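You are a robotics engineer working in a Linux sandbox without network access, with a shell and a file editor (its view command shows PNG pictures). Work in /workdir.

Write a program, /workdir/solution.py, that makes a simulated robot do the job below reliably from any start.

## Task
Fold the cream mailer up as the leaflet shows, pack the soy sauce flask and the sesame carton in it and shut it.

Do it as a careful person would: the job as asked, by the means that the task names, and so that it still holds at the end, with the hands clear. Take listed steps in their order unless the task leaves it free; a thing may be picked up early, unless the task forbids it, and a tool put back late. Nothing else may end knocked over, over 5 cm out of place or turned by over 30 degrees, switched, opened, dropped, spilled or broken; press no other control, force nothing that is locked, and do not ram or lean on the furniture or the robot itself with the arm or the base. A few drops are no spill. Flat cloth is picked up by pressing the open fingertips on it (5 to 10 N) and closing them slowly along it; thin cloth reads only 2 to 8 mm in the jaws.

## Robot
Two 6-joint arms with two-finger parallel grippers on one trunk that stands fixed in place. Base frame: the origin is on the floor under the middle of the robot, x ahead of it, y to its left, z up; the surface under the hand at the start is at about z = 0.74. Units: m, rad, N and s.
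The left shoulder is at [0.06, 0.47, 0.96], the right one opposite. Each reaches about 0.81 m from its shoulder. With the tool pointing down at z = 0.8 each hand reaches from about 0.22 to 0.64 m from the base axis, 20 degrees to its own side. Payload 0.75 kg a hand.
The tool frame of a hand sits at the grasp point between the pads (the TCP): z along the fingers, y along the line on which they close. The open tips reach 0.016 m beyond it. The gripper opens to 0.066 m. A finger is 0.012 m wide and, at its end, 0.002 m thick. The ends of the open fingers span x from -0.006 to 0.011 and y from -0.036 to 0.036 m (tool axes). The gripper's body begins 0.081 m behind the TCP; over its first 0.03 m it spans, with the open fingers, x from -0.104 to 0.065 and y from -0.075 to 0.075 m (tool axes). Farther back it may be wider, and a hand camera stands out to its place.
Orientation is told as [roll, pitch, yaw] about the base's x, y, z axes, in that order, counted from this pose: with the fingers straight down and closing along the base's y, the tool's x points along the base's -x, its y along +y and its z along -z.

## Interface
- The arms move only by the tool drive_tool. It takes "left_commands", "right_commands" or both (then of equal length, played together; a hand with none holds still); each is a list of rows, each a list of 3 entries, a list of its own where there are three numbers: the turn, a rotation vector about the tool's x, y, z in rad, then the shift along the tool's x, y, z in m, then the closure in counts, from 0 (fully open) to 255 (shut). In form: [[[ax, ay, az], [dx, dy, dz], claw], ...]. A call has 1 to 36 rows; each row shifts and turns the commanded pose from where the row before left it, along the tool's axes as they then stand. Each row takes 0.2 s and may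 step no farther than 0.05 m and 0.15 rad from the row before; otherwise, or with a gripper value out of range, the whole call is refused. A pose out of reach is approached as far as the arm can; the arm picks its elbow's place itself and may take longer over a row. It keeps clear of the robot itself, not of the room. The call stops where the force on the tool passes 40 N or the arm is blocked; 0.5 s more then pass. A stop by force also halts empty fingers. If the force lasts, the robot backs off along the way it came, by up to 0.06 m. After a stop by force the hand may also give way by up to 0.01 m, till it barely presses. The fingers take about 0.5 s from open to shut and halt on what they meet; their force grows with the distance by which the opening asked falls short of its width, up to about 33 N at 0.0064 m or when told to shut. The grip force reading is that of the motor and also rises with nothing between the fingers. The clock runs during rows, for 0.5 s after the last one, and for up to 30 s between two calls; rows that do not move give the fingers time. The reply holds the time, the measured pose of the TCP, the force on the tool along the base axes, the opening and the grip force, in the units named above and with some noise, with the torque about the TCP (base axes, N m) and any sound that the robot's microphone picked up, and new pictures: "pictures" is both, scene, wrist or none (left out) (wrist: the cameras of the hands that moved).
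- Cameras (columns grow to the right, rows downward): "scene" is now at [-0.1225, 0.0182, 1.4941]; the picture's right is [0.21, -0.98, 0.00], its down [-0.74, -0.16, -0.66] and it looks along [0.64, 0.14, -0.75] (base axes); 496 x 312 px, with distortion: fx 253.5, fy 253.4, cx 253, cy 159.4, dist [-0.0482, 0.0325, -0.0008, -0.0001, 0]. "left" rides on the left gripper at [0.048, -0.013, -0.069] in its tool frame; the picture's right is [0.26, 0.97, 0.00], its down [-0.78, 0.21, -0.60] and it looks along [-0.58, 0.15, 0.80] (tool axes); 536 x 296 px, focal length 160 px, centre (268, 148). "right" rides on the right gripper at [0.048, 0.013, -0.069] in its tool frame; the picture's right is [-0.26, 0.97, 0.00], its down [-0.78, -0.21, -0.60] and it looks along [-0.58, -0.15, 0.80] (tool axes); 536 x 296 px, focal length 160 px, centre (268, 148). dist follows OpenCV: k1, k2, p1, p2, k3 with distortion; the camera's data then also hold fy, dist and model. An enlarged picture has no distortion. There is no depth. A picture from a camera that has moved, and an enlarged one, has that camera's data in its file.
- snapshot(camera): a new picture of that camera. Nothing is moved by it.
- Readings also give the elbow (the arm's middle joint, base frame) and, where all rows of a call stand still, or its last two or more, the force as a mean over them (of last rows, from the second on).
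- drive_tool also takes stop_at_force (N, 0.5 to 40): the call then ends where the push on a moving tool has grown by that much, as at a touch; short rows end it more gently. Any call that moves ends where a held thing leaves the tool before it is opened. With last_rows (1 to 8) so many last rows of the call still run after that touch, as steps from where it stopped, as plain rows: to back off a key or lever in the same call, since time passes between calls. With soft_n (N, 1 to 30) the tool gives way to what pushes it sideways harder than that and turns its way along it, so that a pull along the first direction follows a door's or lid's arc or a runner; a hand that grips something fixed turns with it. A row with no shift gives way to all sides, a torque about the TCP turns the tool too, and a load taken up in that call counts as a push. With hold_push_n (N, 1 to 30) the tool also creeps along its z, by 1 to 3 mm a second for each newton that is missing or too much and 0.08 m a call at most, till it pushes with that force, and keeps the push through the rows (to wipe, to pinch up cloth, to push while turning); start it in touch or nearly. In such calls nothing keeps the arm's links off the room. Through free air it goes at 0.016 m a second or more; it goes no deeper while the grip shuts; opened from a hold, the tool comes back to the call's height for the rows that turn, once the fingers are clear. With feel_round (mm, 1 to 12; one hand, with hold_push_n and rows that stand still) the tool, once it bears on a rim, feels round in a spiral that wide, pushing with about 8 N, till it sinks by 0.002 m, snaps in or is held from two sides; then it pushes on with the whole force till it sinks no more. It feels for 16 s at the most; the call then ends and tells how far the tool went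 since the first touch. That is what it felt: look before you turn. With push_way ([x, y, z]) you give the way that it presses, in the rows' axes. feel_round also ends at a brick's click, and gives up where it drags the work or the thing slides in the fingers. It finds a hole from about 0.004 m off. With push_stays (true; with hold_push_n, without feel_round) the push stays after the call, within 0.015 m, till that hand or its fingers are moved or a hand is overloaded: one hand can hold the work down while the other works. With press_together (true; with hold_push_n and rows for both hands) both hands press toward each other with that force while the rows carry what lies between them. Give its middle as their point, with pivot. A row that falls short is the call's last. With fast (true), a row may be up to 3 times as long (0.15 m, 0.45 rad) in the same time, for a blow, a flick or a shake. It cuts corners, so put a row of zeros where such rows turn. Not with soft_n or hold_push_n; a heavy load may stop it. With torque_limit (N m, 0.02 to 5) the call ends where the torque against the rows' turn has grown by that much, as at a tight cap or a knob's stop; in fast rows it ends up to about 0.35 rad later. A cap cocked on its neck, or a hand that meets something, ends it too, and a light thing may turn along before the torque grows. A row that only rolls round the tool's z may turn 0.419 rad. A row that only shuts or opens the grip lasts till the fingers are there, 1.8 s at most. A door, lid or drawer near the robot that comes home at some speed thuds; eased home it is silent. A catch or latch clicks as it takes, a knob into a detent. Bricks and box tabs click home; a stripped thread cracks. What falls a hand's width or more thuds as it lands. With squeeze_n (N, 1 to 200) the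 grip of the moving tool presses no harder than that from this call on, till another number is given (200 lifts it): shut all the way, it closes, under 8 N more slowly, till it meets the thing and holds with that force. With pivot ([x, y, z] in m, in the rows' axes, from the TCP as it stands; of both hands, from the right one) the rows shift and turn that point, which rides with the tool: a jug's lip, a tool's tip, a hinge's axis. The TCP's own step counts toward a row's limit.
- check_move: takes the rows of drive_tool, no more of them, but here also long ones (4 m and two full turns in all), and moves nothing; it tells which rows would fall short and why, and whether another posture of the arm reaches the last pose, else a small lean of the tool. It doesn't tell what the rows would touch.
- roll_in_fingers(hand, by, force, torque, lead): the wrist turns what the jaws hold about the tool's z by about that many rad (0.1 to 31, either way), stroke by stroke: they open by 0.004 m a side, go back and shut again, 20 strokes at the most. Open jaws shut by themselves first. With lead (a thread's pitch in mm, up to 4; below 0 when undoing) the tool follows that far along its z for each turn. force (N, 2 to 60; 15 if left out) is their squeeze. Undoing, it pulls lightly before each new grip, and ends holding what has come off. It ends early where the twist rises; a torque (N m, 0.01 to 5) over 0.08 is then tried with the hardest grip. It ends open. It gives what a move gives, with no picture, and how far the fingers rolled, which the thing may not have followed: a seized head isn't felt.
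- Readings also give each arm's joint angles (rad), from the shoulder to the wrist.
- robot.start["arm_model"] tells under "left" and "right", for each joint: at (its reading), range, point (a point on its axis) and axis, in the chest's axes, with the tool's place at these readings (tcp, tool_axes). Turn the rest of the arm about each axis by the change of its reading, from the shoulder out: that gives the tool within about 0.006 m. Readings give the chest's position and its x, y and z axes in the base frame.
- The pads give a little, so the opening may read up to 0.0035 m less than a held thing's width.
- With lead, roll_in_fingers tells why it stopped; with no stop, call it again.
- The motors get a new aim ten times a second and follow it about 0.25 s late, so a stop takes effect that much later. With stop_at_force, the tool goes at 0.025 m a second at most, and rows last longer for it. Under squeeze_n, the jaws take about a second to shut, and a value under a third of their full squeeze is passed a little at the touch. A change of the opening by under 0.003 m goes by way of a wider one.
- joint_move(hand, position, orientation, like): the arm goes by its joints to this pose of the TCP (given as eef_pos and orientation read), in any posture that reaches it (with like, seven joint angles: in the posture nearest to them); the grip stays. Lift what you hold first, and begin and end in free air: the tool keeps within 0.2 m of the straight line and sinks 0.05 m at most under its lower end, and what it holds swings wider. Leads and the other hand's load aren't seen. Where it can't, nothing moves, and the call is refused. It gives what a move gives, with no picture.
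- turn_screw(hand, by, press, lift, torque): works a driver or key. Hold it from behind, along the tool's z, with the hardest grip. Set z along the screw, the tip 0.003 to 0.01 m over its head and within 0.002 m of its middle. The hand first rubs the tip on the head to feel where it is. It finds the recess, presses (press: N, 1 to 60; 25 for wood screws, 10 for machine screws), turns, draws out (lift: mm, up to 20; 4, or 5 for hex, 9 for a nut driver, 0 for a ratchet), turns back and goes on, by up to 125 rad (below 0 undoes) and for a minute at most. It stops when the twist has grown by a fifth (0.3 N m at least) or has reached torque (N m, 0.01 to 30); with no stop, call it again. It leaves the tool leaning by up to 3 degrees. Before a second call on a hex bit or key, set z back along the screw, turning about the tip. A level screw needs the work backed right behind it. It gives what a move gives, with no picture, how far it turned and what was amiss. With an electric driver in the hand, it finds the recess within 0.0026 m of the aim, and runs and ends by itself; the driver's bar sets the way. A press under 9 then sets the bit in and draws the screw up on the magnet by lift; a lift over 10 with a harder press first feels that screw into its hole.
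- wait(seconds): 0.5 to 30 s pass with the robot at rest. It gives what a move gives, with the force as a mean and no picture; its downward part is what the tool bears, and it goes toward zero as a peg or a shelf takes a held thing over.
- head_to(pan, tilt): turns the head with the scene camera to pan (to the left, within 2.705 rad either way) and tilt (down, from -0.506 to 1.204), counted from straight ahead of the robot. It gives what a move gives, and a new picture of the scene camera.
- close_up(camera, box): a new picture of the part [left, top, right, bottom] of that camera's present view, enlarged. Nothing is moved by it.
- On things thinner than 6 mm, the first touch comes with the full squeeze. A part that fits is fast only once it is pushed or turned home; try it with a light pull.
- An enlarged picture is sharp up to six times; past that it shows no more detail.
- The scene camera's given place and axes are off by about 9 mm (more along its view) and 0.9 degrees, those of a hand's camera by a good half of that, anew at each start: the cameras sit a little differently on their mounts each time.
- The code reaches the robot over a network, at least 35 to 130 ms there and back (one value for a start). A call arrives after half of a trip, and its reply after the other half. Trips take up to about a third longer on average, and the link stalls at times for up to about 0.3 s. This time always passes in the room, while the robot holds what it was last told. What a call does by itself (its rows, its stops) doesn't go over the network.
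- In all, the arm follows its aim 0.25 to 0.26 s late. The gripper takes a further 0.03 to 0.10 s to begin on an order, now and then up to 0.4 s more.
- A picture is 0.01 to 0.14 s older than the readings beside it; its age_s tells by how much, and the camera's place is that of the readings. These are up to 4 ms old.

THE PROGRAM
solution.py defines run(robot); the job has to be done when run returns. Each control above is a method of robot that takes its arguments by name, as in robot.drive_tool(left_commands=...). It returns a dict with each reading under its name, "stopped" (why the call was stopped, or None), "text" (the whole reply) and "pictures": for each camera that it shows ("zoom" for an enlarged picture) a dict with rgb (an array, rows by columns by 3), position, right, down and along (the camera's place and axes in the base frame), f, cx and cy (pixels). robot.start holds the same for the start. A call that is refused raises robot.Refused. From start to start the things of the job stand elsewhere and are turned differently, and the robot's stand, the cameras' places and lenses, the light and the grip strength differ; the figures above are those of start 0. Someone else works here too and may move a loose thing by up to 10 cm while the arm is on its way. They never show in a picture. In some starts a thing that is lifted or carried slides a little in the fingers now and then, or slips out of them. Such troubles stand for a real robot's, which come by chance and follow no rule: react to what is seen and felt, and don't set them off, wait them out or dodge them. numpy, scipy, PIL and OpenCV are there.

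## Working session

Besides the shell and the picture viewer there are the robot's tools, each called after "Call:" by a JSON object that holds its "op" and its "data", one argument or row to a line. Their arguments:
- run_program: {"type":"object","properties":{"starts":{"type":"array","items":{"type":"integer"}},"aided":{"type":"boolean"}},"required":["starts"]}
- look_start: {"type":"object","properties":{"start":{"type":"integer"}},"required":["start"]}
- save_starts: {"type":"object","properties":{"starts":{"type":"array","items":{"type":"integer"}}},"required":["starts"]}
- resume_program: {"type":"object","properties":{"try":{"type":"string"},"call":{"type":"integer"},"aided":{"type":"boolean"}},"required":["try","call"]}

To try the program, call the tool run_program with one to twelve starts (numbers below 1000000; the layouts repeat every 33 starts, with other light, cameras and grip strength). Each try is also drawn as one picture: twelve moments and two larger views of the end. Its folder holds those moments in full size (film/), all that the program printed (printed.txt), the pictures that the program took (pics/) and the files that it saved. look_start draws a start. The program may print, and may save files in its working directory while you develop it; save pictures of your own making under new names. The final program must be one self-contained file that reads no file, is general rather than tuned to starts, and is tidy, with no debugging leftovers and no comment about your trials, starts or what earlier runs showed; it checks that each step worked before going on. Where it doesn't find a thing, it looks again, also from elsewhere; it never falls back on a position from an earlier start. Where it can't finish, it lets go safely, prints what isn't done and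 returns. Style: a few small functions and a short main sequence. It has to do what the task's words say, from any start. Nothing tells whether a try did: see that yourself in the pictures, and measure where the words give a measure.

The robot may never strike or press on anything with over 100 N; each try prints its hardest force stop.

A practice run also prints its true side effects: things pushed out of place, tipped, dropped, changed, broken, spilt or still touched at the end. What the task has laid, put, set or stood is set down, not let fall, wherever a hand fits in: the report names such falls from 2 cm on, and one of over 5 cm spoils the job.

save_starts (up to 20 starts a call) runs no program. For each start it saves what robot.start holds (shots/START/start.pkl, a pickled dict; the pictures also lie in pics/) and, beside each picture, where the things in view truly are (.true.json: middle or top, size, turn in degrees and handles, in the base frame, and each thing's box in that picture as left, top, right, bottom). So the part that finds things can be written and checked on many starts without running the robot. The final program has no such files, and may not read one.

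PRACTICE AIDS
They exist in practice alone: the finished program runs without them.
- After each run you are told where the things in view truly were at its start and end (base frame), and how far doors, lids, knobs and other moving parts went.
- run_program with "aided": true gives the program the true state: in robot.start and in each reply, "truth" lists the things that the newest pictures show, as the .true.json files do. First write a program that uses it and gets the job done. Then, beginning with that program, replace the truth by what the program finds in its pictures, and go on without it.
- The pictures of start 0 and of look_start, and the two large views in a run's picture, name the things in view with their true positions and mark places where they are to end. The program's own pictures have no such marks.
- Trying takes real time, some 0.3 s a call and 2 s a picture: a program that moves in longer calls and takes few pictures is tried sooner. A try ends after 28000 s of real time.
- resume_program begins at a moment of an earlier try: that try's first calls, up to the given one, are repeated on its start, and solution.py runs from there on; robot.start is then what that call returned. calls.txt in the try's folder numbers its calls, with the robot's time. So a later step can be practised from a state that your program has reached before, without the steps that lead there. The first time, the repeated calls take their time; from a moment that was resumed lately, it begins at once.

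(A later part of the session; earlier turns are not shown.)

```bash
cd /workdir && grep '  ##' runs/029_start1/printed.txt | head -14
```

```text
   ## off [-2.0833  0.3894  0.8665] [-1.2  0.6 14.9]
   ## [ 3.6 -0.9 19.4]
   ## -4 58.5 58.5 tilt -3.7 outer [ 88.4 154.3   0.6] inner z 4.3 [-2.1  2.8 19.8] [0.0]
   ## -2.7 55.0 54.4 tilt -2.4 outer [ 88.5 154.    1.1] inner z 3.4 [-4.   4.1 20.5] [0.0]
   ## -1.4 51.5 51.7 tilt -1.3 outer [ 88.2 151.3   2.4] inner z 3.6 [-0.4  1.9 18.7] [0.0]
   ## 0 48.0 50.1 tilt -0.1 outer [ 89.1 149.5   3.5] inner z 3.7 [ 0.9 -0.5 17.1] [0.0]
   ## 5 44.5 45.2 tilt 4.6 outer [ 88.4 145.8   7.4] inner z 3.8 [ 0.7 -0.7 15.5] [0.0]
   ## 11 44.5 44.8 tilt 10.6 outer [ 88.6 144.9  12.1] inner z 3.8 [-0.3 -0.4 15.2] [0.0]
   ## 17 44.5 44.8 tilt 16.6 outer [ 88.3 143.8  16.7] inner z 3.9 [ 0.8 -1.5 12.8] [0.0]
   ## 23 44.5 44.9 tilt 22.6 outer [ 88.2 142.2  21.3] inner z 4.0 [ 0.6 -0.8 11.2] [0.0]
   ## off [-2.0746  2.8648  0.8613] [-3.7  4.5 24.8]
   ## [ 0.   0.3 23.6]
   ## -4 58.5 59.2 tilt -3.5 outer [-92.1 157.6   1. ] inner z 4.6 [-0.5  6.1 24.9] [0.0]
   ## -2.7 55.0 54.5 tilt -2.4 outer [-92.  156.5   1.3] inner z 3.5 [-2.6  7.2 23.9] [0.0]
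```

```bash
cd /workdir && ls dev && wc -l dev/*.py && cat dev/head.py dev/model.py dev/arm.py
```

```text
an2.py
arm.py
base.py
blob.py
calib.py
dbg.py
dry.py
e1.py
e10.py
e11.py
e2.py
e3.py
e4.py
e5.py
e6.py
e7.py
e8.py
e9.py
fit0.py
fold.py
geo.py
head.py
lib.py
model.py
state.py
tools.py
vision.py
w1.py
   48 dev/an2.py
  194 dev/arm.py
   37 dev/base.py
    3 dev/blob.py
  103 dev/calib.py
   70 dev/dbg.py
   37 dev/dry.py
   37 dev/e1.py
   20 dev/e10.py
   29 dev/e11.py
   15 dev/e2.py
   19 dev/e3.py
    3 dev/e4.py
   20 dev/e5.py
   21 dev/e6.py
   40 dev/e7.py
   19 dev/e8.py
   28 dev/e9.py
   41 dev/fit0.py
  104 dev/fold.py
   62 dev/geo.py
   84 dev/head.py
    3 dev/lib.py
   73 dev/model.py
    1 dev/state.py
    5 dev/tools.py
   90 dev/vision.py
   23 dev/w1.py
 1229 total
import cv2
import numpy as np
from scipy.optimize import least_squares
from scipy.spatial.transform import Rotation

TABLE = 0.74
UP = np.array([0.0, 0.0, 1.0])
DOWN = np.diag([-1.0, 1.0, -1.0])
SIDES = {'left': 1, 'right': -1}


class Failed(Exception):
    """A step did not work and cannot be mended."""


# ---------------------------------------------------------------- geometry

def unit(v):
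    v = np.asarray(v, float)
    return v / np.linalg.norm(v)


def turn(rotvec):
    return cv2.Rodrigues(np.asarray(rotvec, float))[0]


def rotvec(R):
    return Rotation.from_matrix(R).as_rotvec()


def rx(a):
    c, s = np.cos(a), np.sin(a)
    return np.array([[1, 0, 0], [0, c, -s], [0, s, c]])


def ry(a):
    c, s = np.cos(a), np.sin(a)
    return np.array([[c, 0, s], [0, 1, 0], [-s, 0, c]])


def rz(a):
    c, s = np.cos(a), np.sin(a)
    return np.array([[c, -s, 0], [s, c, 0], [0, 0, 1]])


def frame(R=np.eye(3), p=(0, 0, 0)):
    T = np.eye(4)
    T[:3, :3], T[:3, 3] = R, p
    return T


def apply(T, points):
    return np.asarray(points, float) @ T[:3, :3].T + T[:3, 3]


def planar(x, y, heading):
    return frame(rz(heading), (x, y, TABLE))


def tool(p, along, camera_side):
    """Fingertip pose at p: the fingers point `along`, the hand's camera lies toward `camera_side`."""
    z = unit(along)
    x = unit(camera_side - z * np.dot(camera_side, z))
    return frame(np.column_stack([x, np.cross(z, x), z]), p)


def shifted(T, by):
    return frame(T[:3, :3], T[:3, 3] + by)


def between(A, B, t):
    R = A[:3, :3] @ turn(t * rotvec(A[:3, :3].T @ B[:3, :3]))
    return frame(R, A[:3, 3] + t * (B[:3, 3] - A[:3, 3]))


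def gap(A, B):
    return np.linalg.norm(A[:3, 3] - B[:3, 3]), np.linalg.norm(rotvec(A[:3, :3].T @ B[:3, :3]))


def lean(degrees, toward):
    """A direction that leans this far from straight down, toward the given bearing (degrees)."""
    a, b = np.radians(degrees), np.radians(toward)
    return np.array([np.sin(a) * np.cos(b), np.sin(a) * np.sin(b), -np.cos(a)])


# ---------------------------------------------------------------- the mailer
# Its frame: origin on the table under the floor's middle, x toward the lid, y to the left, z up.

def mirrored(outline):
    return [(x, -y) for x, y in reversed(outline)]


def whole(half):
    return half + mirrored(half)


def make_panels():
    """name: (parent, a point on the crease, the crease's axis, outline in the flat blank)"""
    ear = [(0.0622, 0.095), (0.0622, 0.145), (0.0664, 0.1494), (0.1074, 0.1494), (0.1216, 0.1246), (0.1234, 0.095)]
    panels = {
        'floor': (None, (0, 0), (1, 0), whole([(-0.059, 0.0982), (0.059, 0.0982)])),
        'front': ('floor', (-0.059, 0), (0, 1),
                  whole([(-0.1146, 0.002), (-0.118, 0.008), (-0.1254, 0.011), (-0.1254, 0.095), (-0.059, 0.095)])),
        'back': ('floor', (0.059, 0), (0, -1), whole([(0.059, 0.095), (0.1259, 0.095)])),
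        'lid': ('back', (0.1259, 0), (0, -1), whole([(0.1259, 0.087), (0.2406, 0.087)])),
        'flap': ('lid', (0.2406, 0), (0, -1), whole([(0.2406, 0.0822), (0.2806, 0.0822), (0.2886, 0.0802), (0.295, 0.076),
                                                     (0.2994, 0.0698), (0.3016, 0.0602)])),
    }
    for side, s in SIDES.items():
        for name, parent, y, outline in (
            ('front ear', 'front', 0.095, [(-x, y) for x, y in reversed(ear)]),
            ('back ear', 'back', 0.095, ear),
            ('outer', 'floor', 0.0982, [(-0.0595, 0.0982), (-0.0603, 0.1653), (0.0603, 0.1653), (0.0595, 0.0982)]),
            ('top', side + ' outer', 0.1653, [(-0.0559, 0.1653), (-0.0558, 0.1722), (0.0558, 0.1722), (0.0559, 0.1653)]),
            ('inner', side + ' top', 0.1722, [(-0.0558, 0.1722), (-0.0532, 0.2362), (0.0532, 0.2362), (0.0558, 0.1722)]),
            ('wing', 'lid', 0.087, [(0.1292, 0.087), (0.1306, 0.0966), (0.134, 0.105), (0.141, 0.1154), (0.151, 0.1256),
                                    (0.1674, 0.138), (0.1776, 0.1446), (0.214, 0.1446), (0.2346, 0.087)]),
        ):
            panels[f'{side} {name}'] = parent, (0, s * y), (s, 0), outline if s > 0 else mirrored(outline)
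    return panels


def within(outline, point):
    return cv2.pointPolygonTest(np.float32(outline) * 1000, tuple(1000.0 * np.asarray(point)), False) >= 0


def make_rim(step=0.006):
    """Points on the blank's free edges and slots: (panel, point, outward normal)."""
    slots = [[(x + dx, y + dy) for dx, dy in ((-0.0125, -0.0026), (0.0125, -0.0026), (0.0125, 0.0026), (-0.0125, 0.0026))]
             for x in (-0.031, 0.031) for y in (-0.0916, 0.0916)]
    rim = []
    for name, loop in [(name, panel[3]) for name, panel in PANELS.items()] + [('slot', slot) for slot in slots]:
        loop = np.array(loop)
        for a, b in zip(loop, np.roll(loop, -1, 0)):
            length = np.linalg.norm(b - a)
            normal = np.array([a[1] - b[1], b[0] - a[0]]) / length
            count = int(length / step + 0.3)
            for t in (np.arange(count) + 0.5) / max(count, 1):
                p = a + t * (b - a)
                if name == 'slot' or not any(within(panel[3], p + 0.004 * normal) for panel in PANELS.values()):
                    rim.append(('floor' if name == 'slot' else name, p, normal))
    return rim


CARD = 0.003
PANELS = make_panels()
RIM = make_rim()


def folded(angles):
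    """For each panel, the transform from the flat blank to where it is with the creases at these angles (degrees)."""
    frames = {None: np.eye(4)}
    for name, (parent, point, axis, _) in PANELS.items():
        R, p = turn(np.radians(angles.get(name, 0)) * np.array([*axis, 0])), np.array([*point, CARD / 2])
        frames[name] = frames[parent] @ frame(R, p - R @ p)
    return frames


# ---------------------------------------------------------------- arms

TIP = 0.016
WRIST_TO_TIP = 0.1997 + TIP
UPPER, UPPER_BEND, FOREARM = np.hypot(0.3, 0.05955), np.arctan2(0.05955, 0.3), 0.3
FLANGE = np.array([[0, 0, 1], [0, 1, 0], [-1, 0, 0.0]])
LOW = np.array([-3.0, -1.78, 0.06, -3.0, -1.80, -3.0])
HIGH = np.array([3.0, 1.19, 3.07, 3.0, 2.16, 3.0])
FRICTION = np.radians([0.1, 0.8, 0.5, 0.25, 0.2, 0.3])
SAG = np.radians([0.0, 0.15, 0.11, 0.7, 0.7, 0.0])
OPEN, SHUT = 0.066, 0.0


def forward(shoulder, q):
    """Fingertip pose, elbow and wrist for the joint angles q."""
    R1 = rz(q[0]) @ ry(q[1])
    R2 = R1 @ ry(q[2] - np.pi / 2)
    elbow = shoulder + R1 @ (0.05955, 0, 0.3)
    wrist = elbow + R2[:, 0] * FOREARM
    R = R2 @ rx(q[3]) @ ry(q[4]) @ rx(q[5]) @ FLANGE
    return frame(R, wrist + R[:, 2] * WRIST_TO_TIP), elbow, wrist


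def inverse(shoulder, T):
    """The postures that give the fingertip pose T, joint limits aside."""
    d = T[:3, 3] - T[:3, 2] * WRIST_TO_TIP - shoulder
    span = np.linalg.norm(d)
    if span > UPPER + FOREARM - 0.004:
        return []
    q0 = np.arctan2(d[1], d[0])
    lift = np.arctan2(d[2], np.hypot(d[0], d[1])) + np.arccos((UPPER ** 2 + span ** 2 - FOREARM ** 2) / (2 * UPPER * span))
    bend = np.pi - np.arccos((UPPER ** 2 + FOREARM ** 2 - span ** 2) / (2 * UPPER * FOREARM))
    q1 = np.pi / 2 - lift - UPPER_BEND
    q2 = bend - lift + np.pi / 2 - q1
    M = (rz(q0) @ ry(q1 + q2 - np.pi / 2)).T @ T[:3, :3] @ FLANGE.T
    pitch = np.arccos(np.clip(M[0, 0], -1, 1))
    return [np.array([q0, q1, q2, np.arctan2(s * M[1, 0], -s * M[2, 0]), s * pitch, np.arctan2(s * M[0, 1], s * M[0, 2])])
            for s in (1, -1)]


def gravity(q, press=0.0):
    """The torque on each joint from the arm's weight, and from pressing down with the fingertips."""
    T, elbow, wrist = forward(np.zeros(3), q)
    across, along = rz(q[0])[:, 1], unit(wrist - elbow)
    load = -press / 9.81
    hand = 0.81 * (T[:3, :3] @ (-0.018, 0, 0.095)) + load * (T[:3, 3] - wrist)
    fore = 0.73 * 0.185 * along + (0.81 + load) * (wrist - elbow) + hand
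    upper = (0.79 * 0.65 + 1.54 + load) * elbow + fore
    pitch_axis = turn(along * q[3]) @ across
    return -9.81 * np.array([0] + [axis @ np.cross(m, UP) for axis, m in
                                   ((across, upper), (across, fore), (along, hand), (pitch_axis, hand))] + [0])


class Arm:
    """One arm with its calibration, its last readings and its standing command."""

    def __init__(self, name, reading):
        self.name, self.side = name, SIDES[name]
        self.shoulder = np.array([0.06, 0.47 * self.side, 0.96])
        self.signs = np.array([-self.side, 1, 1, -self.side, 1, -self.side])
        self.errors = np.zeros(15)      # joint zeros, shoulder shift, camera shift, camera turn
        self.opening, self.press = OPEN, 0.0
        self.read(reading)
        T = forward(self.shoulder, self.q)[0]
        self.mount = np.linalg.inv(T) @ Camera(reading['pictures'][name]).pose
        self.command = self.q.copy()
        self.lead = np.zeros(6)
        self.aim = self.pose

    def read(self, reading):
        self.q = np.delete(reading[self.name + '_joint angles'], 2) * self.signs
        tcp = frame(Rotation.from_euler('xyz', reading[self.name + '_orientation']).as_matrix() @ DOWN, reading[self.name + '_eef_pos'])
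        exact = inverse(self.shoulder, shifted(tcp, tcp[:3, 2] * TIP))
        if exact and abs(self.q[4]) > 0.15:
            self.q = min(exact, key=lambda q: np.abs(q - self.q).max())
        self.width = reading[self.name + '_grip_width']
        self.force = np.array(reading[self.name + '_ft_force'])

    def pose_at(self, q, errors=None):
        errors = self.errors if errors is None else errors
        return forward(self.shoulder + errors[6:9], q + errors[:6])[0]

    def camera_at(self, q, errors=None):
        errors = self.errors if errors is None else errors
        return self.pose_at(q, errors) @ self.mount @ frame(turn(errors[12:]), errors[9:12])

    @property
    def pose(self):
        return self.pose_at(self.q)

    def postures(self, T):
        """The readings, within the joints' limits, at which the fingertips are truly at T."""
        found = [q - self.errors[:6] for q in inverse(self.shoulder + self.errors[6:9], T)]
        return [q for q in found if np.all(q > LOW) and np.all(q < HIGH)]

    def posture(self, T, near=None):
        found = [q for q in self.postures(T) if q[4] > 0]
        if not found:
            raise Failed(f'the {self.name} arm cannot reach {T[:3, 3].round(3)}')
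        return found[0]

    def tcp(self, q):
        T = forward(self.shoulder, q)[0]
        return shifted(T, -TIP * T[:3, 2])

    def line(self, pose=None, opening=None, press=None):
        """The way from the present aim to a new one, as a function of 0..1. Wide turns follow the joints."""
        A, v, a = self.aim, self.opening, self.press
        B, w, b = (old if new is None else new for old, new in zip((A, v, a), (pose, opening, press)))
        first = self.posture(A, self.command)
        last = self.posture(B, first)

        def point(t):
            T = between(A, B, t)
            if gap(A, B)[1] > 0.6:
                T[:3, :3] = self.pose_at(first + t * (last - first))[:3, :3]
            return T, v + t * (w - v), a + t * (b - a)
        return point

    def row(self, T, opening, press):
        """The row that takes the fingertips on to T, leading each joint by its friction and its load."""
        last = self.posture(self.aim, self.command)
        q = self.posture(T, last)
        if np.abs(q - last).max() > 1.5:
            raise Failed(f'the {self.name} wrist would have to flip')
        free = np.array([1, not press, not press, 1, 1, 1])
        self.lead = np.clip(self.lead + 4 * free * (q - last), -FRICTION, FRICTION)
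        command = q + self.lead - SAG * gravity(q, press)
        step = np.linalg.inv(self.tcp(self.command)) @ self.tcp(command)
        self.command, self.aim, self.opening, self.press = command, T, opening, press
        return [rotvec(step[:3, :3]).tolist(), step[:3, 3].tolist(), round(255 * (1 - opening / OPEN))]


def at(pose=None, opening=None, press=None):
    """A way point; what is left out stays as it is."""
    return pose, opening, press


class Rig:
    """Both arms and the cameras."""

    def __init__(self, robot):
        self.robot = robot
        self.left, self.right = Arm('left', robot.start), Arm('right', robot.start)
        self.arms = (self.left, self.right)
        self.reply = robot.start

    def note(self, reply):
        self.reply = reply
        for arm in self.arms:
            arm.read(reply)
        return reply

    def jump(self, arm, T, posture=None):
        """Go by the joints, through free air."""
        q = arm.posture(T, arm.q) if posture is None else posture
        arm.lead = FRICTION * np.sign(q - arm.q)
        arm.command, arm.aim = q + arm.lead - SAG * gravity(q), T
        tcp = arm.tcp(arm.command)
        self.note(self.robot.joint_move(hand=arm.name, position=tcp[:3, 3].tolist(),
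                                        orientation=Rotation.from_matrix(tcp[:3, :3] @ DOWN).as_euler('xyz').tolist(),
                                        like=np.insert(arm.command * arm.signs, 2, 0).tolist()))

    def play(self, rows):
        count = max(len(r) for r in rows.values())
        for i in range(0, count, 36):
            self.note(self.robot.drive_tool(**{arm.name + '_commands': r[i:i + 36] for arm, r in rows.items()}))
            if self.reply['stopped']:
                for arm in rows:
                    arm.command, arm.aim, arm.lead, arm.press = arm.q.copy(), arm.pose, np.zeros(6), 0.0
                raise Failed('a move was stopped: ' + str(self.reply['stopped']))

    def move(self, paths, step=0.025):
        """Take each arm through its way points, in step with the other."""
        rows = {arm: [] for arm in paths}
        for leg in range(max(len(path) for path in paths.values())):
            lines, count = {}, 1
            for arm, path in paths.items():
                point = path[leg] if leg < len(path) else at()
                lines[arm] = arm.line(*point) if isinstance(point, tuple) else arm.line(point)
                samples = [lines[arm](t) for t in np.linspace(0, 1, 7)]
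                for (A, _, a), (B, _, b) in zip(samples, samples[1:]):
                    count = max(count, int(np.ceil(6 * np.max(np.r_[gap(A, B), abs(b - a)] / (step, 0.125, 8.1)))))
            for arm, line in lines.items():
                rows[arm] += [arm.row(*line(t)) for t in np.arange(1, count + 1) / count]
        self.play(rows)

    def touch(self, arm, T, way=()):
        """Set the fingertips down gently at T. Returns how far from T they came to rest."""
        self.move({arm: [*way] + [shifted(T, height * UP) for height in (0.016, 0.007, 0.003, 0.001)] + [at(T, press=2)]})
        offset = arm.pose[:3, 3] - T[:3, 3]
        arm.aim = shifted(T, offset)
        return offset
```

```bash
cd /workdir && cat dev/fold.py dev/w1.py dev/e11.py dev/dbg.py dev/e10.py
```

```text
# ---------------------------------------------------------------- folding

AHEAD = np.array([1.0, 0.0, 0.0])


def straddle(x, crease, edge, opening, tilt):
    """The upright hand with its outer fingertip at a panel's left edge; a tilt above 0 turns both about the crease."""
    dip, rise = np.radians(min(tilt, 0)), np.radians(max(tilt, 0))
    inner = (x, edge - opening - crease, max(CARD, -opening * np.sin(dip)))
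    return frame(rx(rise), (0, crease, 0)) @ frame(rx(dip), inner) @ tool((0, opening / 2, 0), -UP, -AHEAD)


def raise_edge(rig, M, x, crease, edge, top):
    """Press on a flat panel with one finger, squeeze its left edge with the other and tilt it up."""
    start = M @ straddle(x, crease, edge + 0.0055, OPEN, -4)
    M = shifted(M, rig.touch(rig.left, start, [at(shifted(start, 0.07 * UP), OPEN)]) * (1, 0, 1))
    path = [at(press=11), at(press=18), at()]
    for tilt, opening in ((-4, 0.0585), (-2.7, 0.055), (-1.4, 0.0515), (0, 0.048), (5, 0.0445)):
        path += [at(M @ straddle(x, crease, edge, opening, tilt), opening), at()]
    path += [M @ straddle(x, crease, edge, opening, tilt) for tilt in np.linspace(5, top, 9)[1:]]
    rig.move({rig.left: path + [at()] * 9})
    show(rig, M, 'top'); print('BITE', rig.left.width, rig.left.force)
    held = rig.left.width > opening + 0.0008
    rig.move({rig.left: [at(opening=OPEN, press=0), backed(rig.left.aim, 0.02),
                         shifted(M @ straddle(x, crease, edge + 0.02, OPEN, top / 3), 0.07 * UP)]})
    return held


def lift(rig, M, *args):
    for attempt in range(4):
        held = raise_edge(rig, M, *args)
        M = look(rig, M, 'raised')
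        if held:
            return M
    raise Failed('an edge could not be raised')


def ear_pinch(end, wall, slant=40):
    """The left hand's pose on the left ear of the front or back wall, with the wall raised by this angle."""
    name, sign, slant = f'left {end} ear', 1 if end == 'back' else -1, np.radians(slant)
    ear = np.interp(wall, (0, 30, 90, 150), (47, 38, 3, -17))
    grip = tool((sign * 0.096, 0.128, CARD / 2), (-sign * np.sin(slant), -np.cos(slant), 0), sign * AHEAD if slant else -AHEAD)
    return folded({end: wall, name: ear})[name] @ grip


def backed(T, distance):
    return shifted(T, -distance * T[:3, 2])


def take_ear(rig, M, P):
    """Come in level, one finger under the raised ear, and pinch it."""
    outside = shifted(P, 0.045 * M[:3, 1])
    rig.move({rig.left: [at(shifted(outside, 0.05 * UP), 0.05), shifted(outside, 0.01 * UP), outside, P]})
    show(rig, M, 'around'); print(rig.left.width)
    rig.move({rig.left: [at(opening=SHUT), at(), at()]})
    show(rig, M, 'pinched'); print(rig.left.width)
    assert rig.left.width > 0.0015


def leave_ear(rig, M):
    outside = shifted(rig.left.aim, 0.045 * M[:3, 1])
    rig.move({rig.left: [at(opening=0.045), outside, shifted(outside, 0.04 * UP)]})
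def hold_panel(rig, M):
    """The right hand presses the flat right side panel on the table."""
    T = M @ tool((0, -0.19, CARD), lean(22, 90), (0, -1, 0))
    rig.touch(rig.right, T, [at(shifted(T, 0.1 * UP), OPEN)])
    rig.move({rig.right: [at(press=20)]})


def ear_push(side, end, wall, angle):
    """The pose of the shut fingertips behind an ear that stands at this angle."""
    s, t, name = SIDES[side], 1 if end == 'back' else -1, f'{side} {end} ear'
    radius = np.interp(angle, (-28, 90), (0.046, 0.038))
    bearing = np.interp(angle, (0, 140), (100, 75) if end == 'back' else (65, 85))
    point = apply(folded({end: wall, name: angle})[name], (t * 0.083, s * (0.095 + radius), -0.004))
    return tool(point, lean(53, -s * bearing), -AHEAD)


def fold_ear(rig, arm, M, end, wall):
    start = M @ ear_push(arm.name, end, wall, -28)
    out = arm.side * M[:3, 1]
    rig.move({arm: [at(shifted(start, 0.04 * out + 0.07 * UP), SHUT), shifted(start, 0.03 * out + 0.01 * UP), start] +
              [M @ ear_push(arm.name, end, wall, angle) for angle in range(-10, 141, 15)]})
    show(rig, M, end + ' ear')
    rig.robot.wait(seconds=3)
    rig.move({arm: [M @ ear_push(arm.name, end, wall, angle) for angle in (120, 95, 70)] + [shifted(M @ ear_push(arm.name, end, wall, 70), 0.05 * out + 0.07 * UP)]})


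def panel_pinch(outer, top, inner, slant=np.radians(10)):
    grip = tool((-0.022, 0.1722 + 0.036, CARD / 2), (np.sin(slant), -np.cos(slant), 0), -AHEAD)
    return folded({'left outer': outer, 'left top': top, 'left inner': inner})['left inner'] @ grip


def roll_grip(side, outer, fold, depth=0.035, slant=np.radians(10)):
    """The jaws astride the side wall's top, with the outer wall raised and the inner one folded by these angles."""
    s = SIDES[side]
    panels = folded({side + ' outer': outer, side + ' top': fold / 2, side + ' inner': fold / 2})
    a = apply(panels[side + ' outer'], (-0.026, s * (0.1653 - depth), 0))
    b = apply(panels[side + ' inner'], (-0.026, s * (0.1722 + depth), 0))
    tilt = min(np.arctan2(b[2] - a[2], s * (a[1] - b[1])), np.radians(65))
    opening = min(np.linalg.norm(b - a), OPEN)
    hand = tool((0, s * opening / 2, 0), lean(np.degrees(slant), 0), -AHEAD)
    return frame(rx(-s * tilt), b) @ hand, opening
def swing(rig, M, end, goal):
    L = rig.left
    take_ear(rig, M, M @ ear_pinch(end, 0))
    rig.move({L: [M @ ear_pinch(end, a) for a in range(10, 61, 10)] + [between(M, goal, t) @ ear_pinch(end, 60 + 30 * t) for t in np.linspace(0.1, 1, 10)]}); M = goal; show(rig, M, '90')
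    rig.move({L: [M @ ear_pinch(end, a) for a in range(96, 151, 6)]}); show(rig, M, '140')
    rig.robot.wait(seconds=6)
    rig.move({L: [M @ ear_pinch(end, a) for a in range(140, 89, -10)]}); show(rig, M, '90')
    leave_ear(rig, M)
    return look(rig, M, 'released')
def walls(rig, M):
    L, R = rig.left, rig.right
    rig.jump(L, shifted(M @ straddle(0.09, 0.095, 0.155, OPEN, 0), 0.1 * UP))
    M = lift(rig, M, 0.09, 0.095, 0.1494, 54)
    take_ear(rig, M, M @ ear_pinch('back', 0, 0))
    goal = planar(0.335, 0.14, np.radians(15))
    rig.move({L: [between(M, goal, t) @ ear_pinch('back', 0, 0) for t in np.linspace(0.2, 1, 5)]})
    leave_ear(rig, goal)
    M = look(rig, goal, 'carried')
    M = swing(rig, M, 'back', planar(0.44, 0.18, np.radians(-15)))
    rig.move({L: [shifted(M @ straddle(-0.06, 0.095, 0.245, OPEN, 0), 0.1 * UP)]})
    M = lift(rig, M, -0.09, 0.095, 0.1494, 54)
    M = swing(rig, M, 'front', planar(0.41, 0.2, np.radians(-5)))
    return M
def run(robot):
    rig, M, d = restore(robot, BLOB)
    rig.W = M @ np.linalg.inv(true_pose(show(rig, M, 'start')))
    M = walls(rig, M)
    L, R = rig.left, rig.right
    hold_panel(rig, M)
    M = look(rig, M, 'held')
    fold_ear(rig, L, M, 'back', 74)
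    M = look(rig, M, 'ear done')
    fold_ear(rig, L, M, 'front', 80)
    M = look(rig, M, 'ear done')
    dump(rig, M, 'ears.pkl', W=rig.W)
    M = lift(rig, M, -0.006, 0.1722, 0.2362, 31)
    take_ear(rig, M, M @ panel_pinch(0, 5, 35))
    rig.move({L: [M @ panel_pinch(90 * t, 5 + 10 * t, 35 - 10 * t) for t in np.linspace(0.1, 1, 10)]})
    show(rig, M, 'stage 1'); rig.robot.wait(seconds=3)
    rig.move({L: [M @ panel_pinch(90 - 35 * t, 15 - 8 * t, 25 - 8 * t) for t in np.linspace(0.25, 1, 4)]})
    rig.move({L: [at(opening=0.04), backed(L.aim, 0.05)]})
    M = look(rig, M, 'let go')
    dump(rig, M, 'stage1.pkl', W=rig.W)
    def G(*a):
        T, o = roll_grip('left', *a); return at(M @ T, o)
    rig.move({L: [at(shifted(G(45, 20)[0], 0.04 * M[:3, 1] + 0.02 * UP), OPEN), G(45, 20)]}); show(rig, M, 'touch')
    rig.move({L: [G(a, f) for a, f in ((55, 25), (65, 30), (75, 35), (85, 40), (90, 50))]}); show(rig, M, '50')
    rig.move({L: [G(90, f) for f in range(60, 101, 10)]}); show(rig, M, '100')
    rig.move({L: [G(90, f) for f in range(110, 141, 10)]}); show(rig, M, '140')
    rig.move({L: [G(90, f) for f in range(150, 181, 10)] + [at(opening=SHUT), at(), at()]}); show(rig, M, '180'); print(L.width)
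    dump(rig, M, W=rig.W)
    rig.move({L: [at(opening=0.04), at()]}); show(rig, M, 'open')


import pickle, time
np.set_printoptions(precision=4, suppress=True, linewidth=200)
LOG = []
def short(n):
    return n[13:].replace('left ', 'L').replace('right ', 'R').replace(' wall', '').replace('wall ', '').replace('front ear', 'fe').replace('back ear', 'be').replace('lid wing', 'wing')
def truth_of(rep):
    s = ''
    for t in rep.get('truth', []):
        if 'now' in t and abs(t['now']) > 4.9: s += ' %s=%.0f' % (short(t['name']), t['now'])
        if t['name'] == 'cream mailer': s += ' @%d,%d,%d %d/%d' % (*np.round(1000 * np.array(t['centre'])), t['yaw'] + 90, t['tilt'])
    return s
def show(rig, mailer, label='', r=0.2, top=0.2):
    pts = apply(mailer, [(x, y, z) for x in (-0.1, 0.1) for y in (-r, r) for z in (0, top)])
    wide = rig.scene
    pixels = wide.project(pts)
    low, high = pixels.min(0), pixels.max(0)
    size = np.minimum(wide.size * max(((high - low) / wide.size).max(), 1 / 6), wide.size)
    low = np.clip((low + high - size) / 2, 0, wide.size - size)
    rep = rig.robot.close_up(camera='scene', box=np.r_[low, low + size].astype(int).tolist())
    inv = np.linalg.inv(mailer)
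    print(len(LOG), label, '|', truth_of(rep), '| L', (1000 * (inv @ rig.left.pose)[:3, 3]).round().astype(int), 'R', (1000 * (inv @ rig.right.pose)[:3, 3]).round().astype(int), *sounds(rig))
    LOG.append(dict(label=label, cam=Camera(rep['pictures']['zoom'], wide.pose).__dict__, M=mailer, truth=rep.get('truth'),
                    hands=[(a.pose, a.width, a.side) for a in rig.arms]))
    pickle.dump(LOG, open('log.pkl', 'wb'))
    return rep
def sounds(rig):
    return [l for l in rig.reply['text'].split('\n') if l.strip() and not l.startswith(('t:', 'left_', 'right_', 'chest', 'head', 'left joints', 'right joints'))]
def setup(robot):
    rig = Rig(robot)
    for arm in rig.arms: park(rig, arm)
    mailer = find_blank(rig)
    for arm in rig.arms:
        calibrate(rig, arm, mailer); park(rig, arm)
    return rig, mailer
def dump(rig, mailer, name='state.pkl', **more):
    print('STATE', name, 't', rig.reply['t'])
    pickle.dump(dict(arms=[a.__dict__ for a in rig.arms], scene=rig.scene.__dict__, mailer=mailer, **more), open(name, 'wb'))
def restore(robot, blob):
    import base64, zlib
    d = pickle.loads(zlib.decompress(base64.b64decode(blob)))
    rig = Rig.__new__(Rig); rig.robot = robot; rig.reply = robot.start
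    rig.left, rig.right = Arm.__new__(Arm), Arm.__new__(Arm); rig.arms = (rig.left, rig.right)
    for a, s in zip(rig.arms, d['arms']): a.__dict__.update(s)
    for a in rig.arms:
        if not hasattr(a, 'opening'): a.opening, a.press = OPEN, 0.0
    rig.scene = Camera.__new__(Camera); rig.scene.__dict__.update(d['scene'])
    return rig, d['mailer'], d

DATA = []
_note = Rig.note
def note(self, reply):
    _note(self, reply)
    for a in self.arms: DATA.append((a.name, a.command.copy(), a.q.copy(), a.force, reply[a.name + '_torque'], a.press, a.lead.copy()))
    pickle.dump(DATA, open('data.pkl', 'wb'))
    return reply
Rig.note = note
PIV = {'cream mailer': (0, 0), 'cream mailer front wall': (-0.059, 0), 'cream mailer back wall': (0.059, 0), 'cream mailer left outer wall': (0, 0.0982), 'cream mailer right outer wall': (0, -0.0982)}
def true_pose(rep):
    th = {t['name']: t for t in rep['truth']}
    a = np.array([PIV[n] for n in PIV if n in th]); b = np.array([th[n].get('pivot', th[n]['centre'])[:2] for n in PIV if n in th])
    a0, b0 = a - a.mean(0), b - b.mean(0)
    h = np.arctan2((a0[:, 0] * b0[:, 1] - a0[:, 1] * b0[:, 0]).sum(), (a0 * b0).sum())
    if len(a) < 3: h = np.radians(th['cream mailer']['yaw'] + 90)
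    return planar(*(b.mean(0) - rz(h)[:2, :2] @ a.mean(0)), h)
def look(rig, M, label=''):
    N = rig.W @ true_pose(show(rig, M, label))
    print('   moved', (1000 * (np.linalg.inv(M) @ N)[:2, 3]).round(1), np.degrees(heading_of(N) - heading_of(M)).round(1))
    return N
def run(robot):
    rig, M, d = restore(robot, BLOB)
    rig.W = M @ np.linalg.inv(true_pose(show(rig, M, 'start')))
    L, R = rig.left, rig.right
    rig.jump(L, shifted(M @ straddle(0.09, 0.095, 0.155, OPEN, 0), 0.1 * UP))
    crease, edge = 0.095, 0.1494
    NEW = ((-4, 0.0585), (-2.7, 0.055), (-1.4, 0.0515), (0, 0.048), (5, 0.0445), (11, 0.0445), (17, 0.0445), (23, 0.0445))
    OLD = ((-4.5, 0.059), (-3, 0.054), (-1.5, 0.049), (0, 0.045), (5, 0.045), (11, 0.045), (17, 0.045), (23, 0.045))
    for x, name, steps, press in ((0.09, 'left back ear', NEW, 18), (-0.09, 'left front ear', NEW, 18), (0.09, 'left back ear', OLD, 24)):
        start = M @ straddle(x, crease, edge + 0.0055, OPEN, -4)
        off = rig.touch(L, start, [at(shifted(start, 0.04 * UP), OPEN)])
        N = shifted(M, off * (1, 0, 1)); print('   ## off', off * 1000, L.force)
        rig.move({L: [at(press=11), at(press=press), at()]}); print('   ##', L.force)
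        for t, o in steps:
            rig.move({L: [at(N @ straddle(x, crease, edge, o, t), o)]})
            rep = robot.close_up(camera='scene', box=[100, 60, 400, 250]); P = rig.W @ true_pose(rep)
            T = np.linalg.inv(P) @ L.pose
            print('   ##', t, o * 1000, round(L.width * 1000, 1), 'tilt %.1f' % np.degrees(np.arcsin(T[2, 1])), 'outer', (1000 * apply(T, (0, L.width / 2, 0))).round(1), 'inner z %.1f' % (1000 * apply(T, (0, -L.width / 2, 0))[2]), L.force, [u['now'] for u in rep['truth'] if u['name'].endswith(name)])
        rig.move({L: [at(opening=OPEN, press=0), backed(L.aim, 0.03)]})
        M = rig.W @ true_pose(show(rig, M, 'off'))
```

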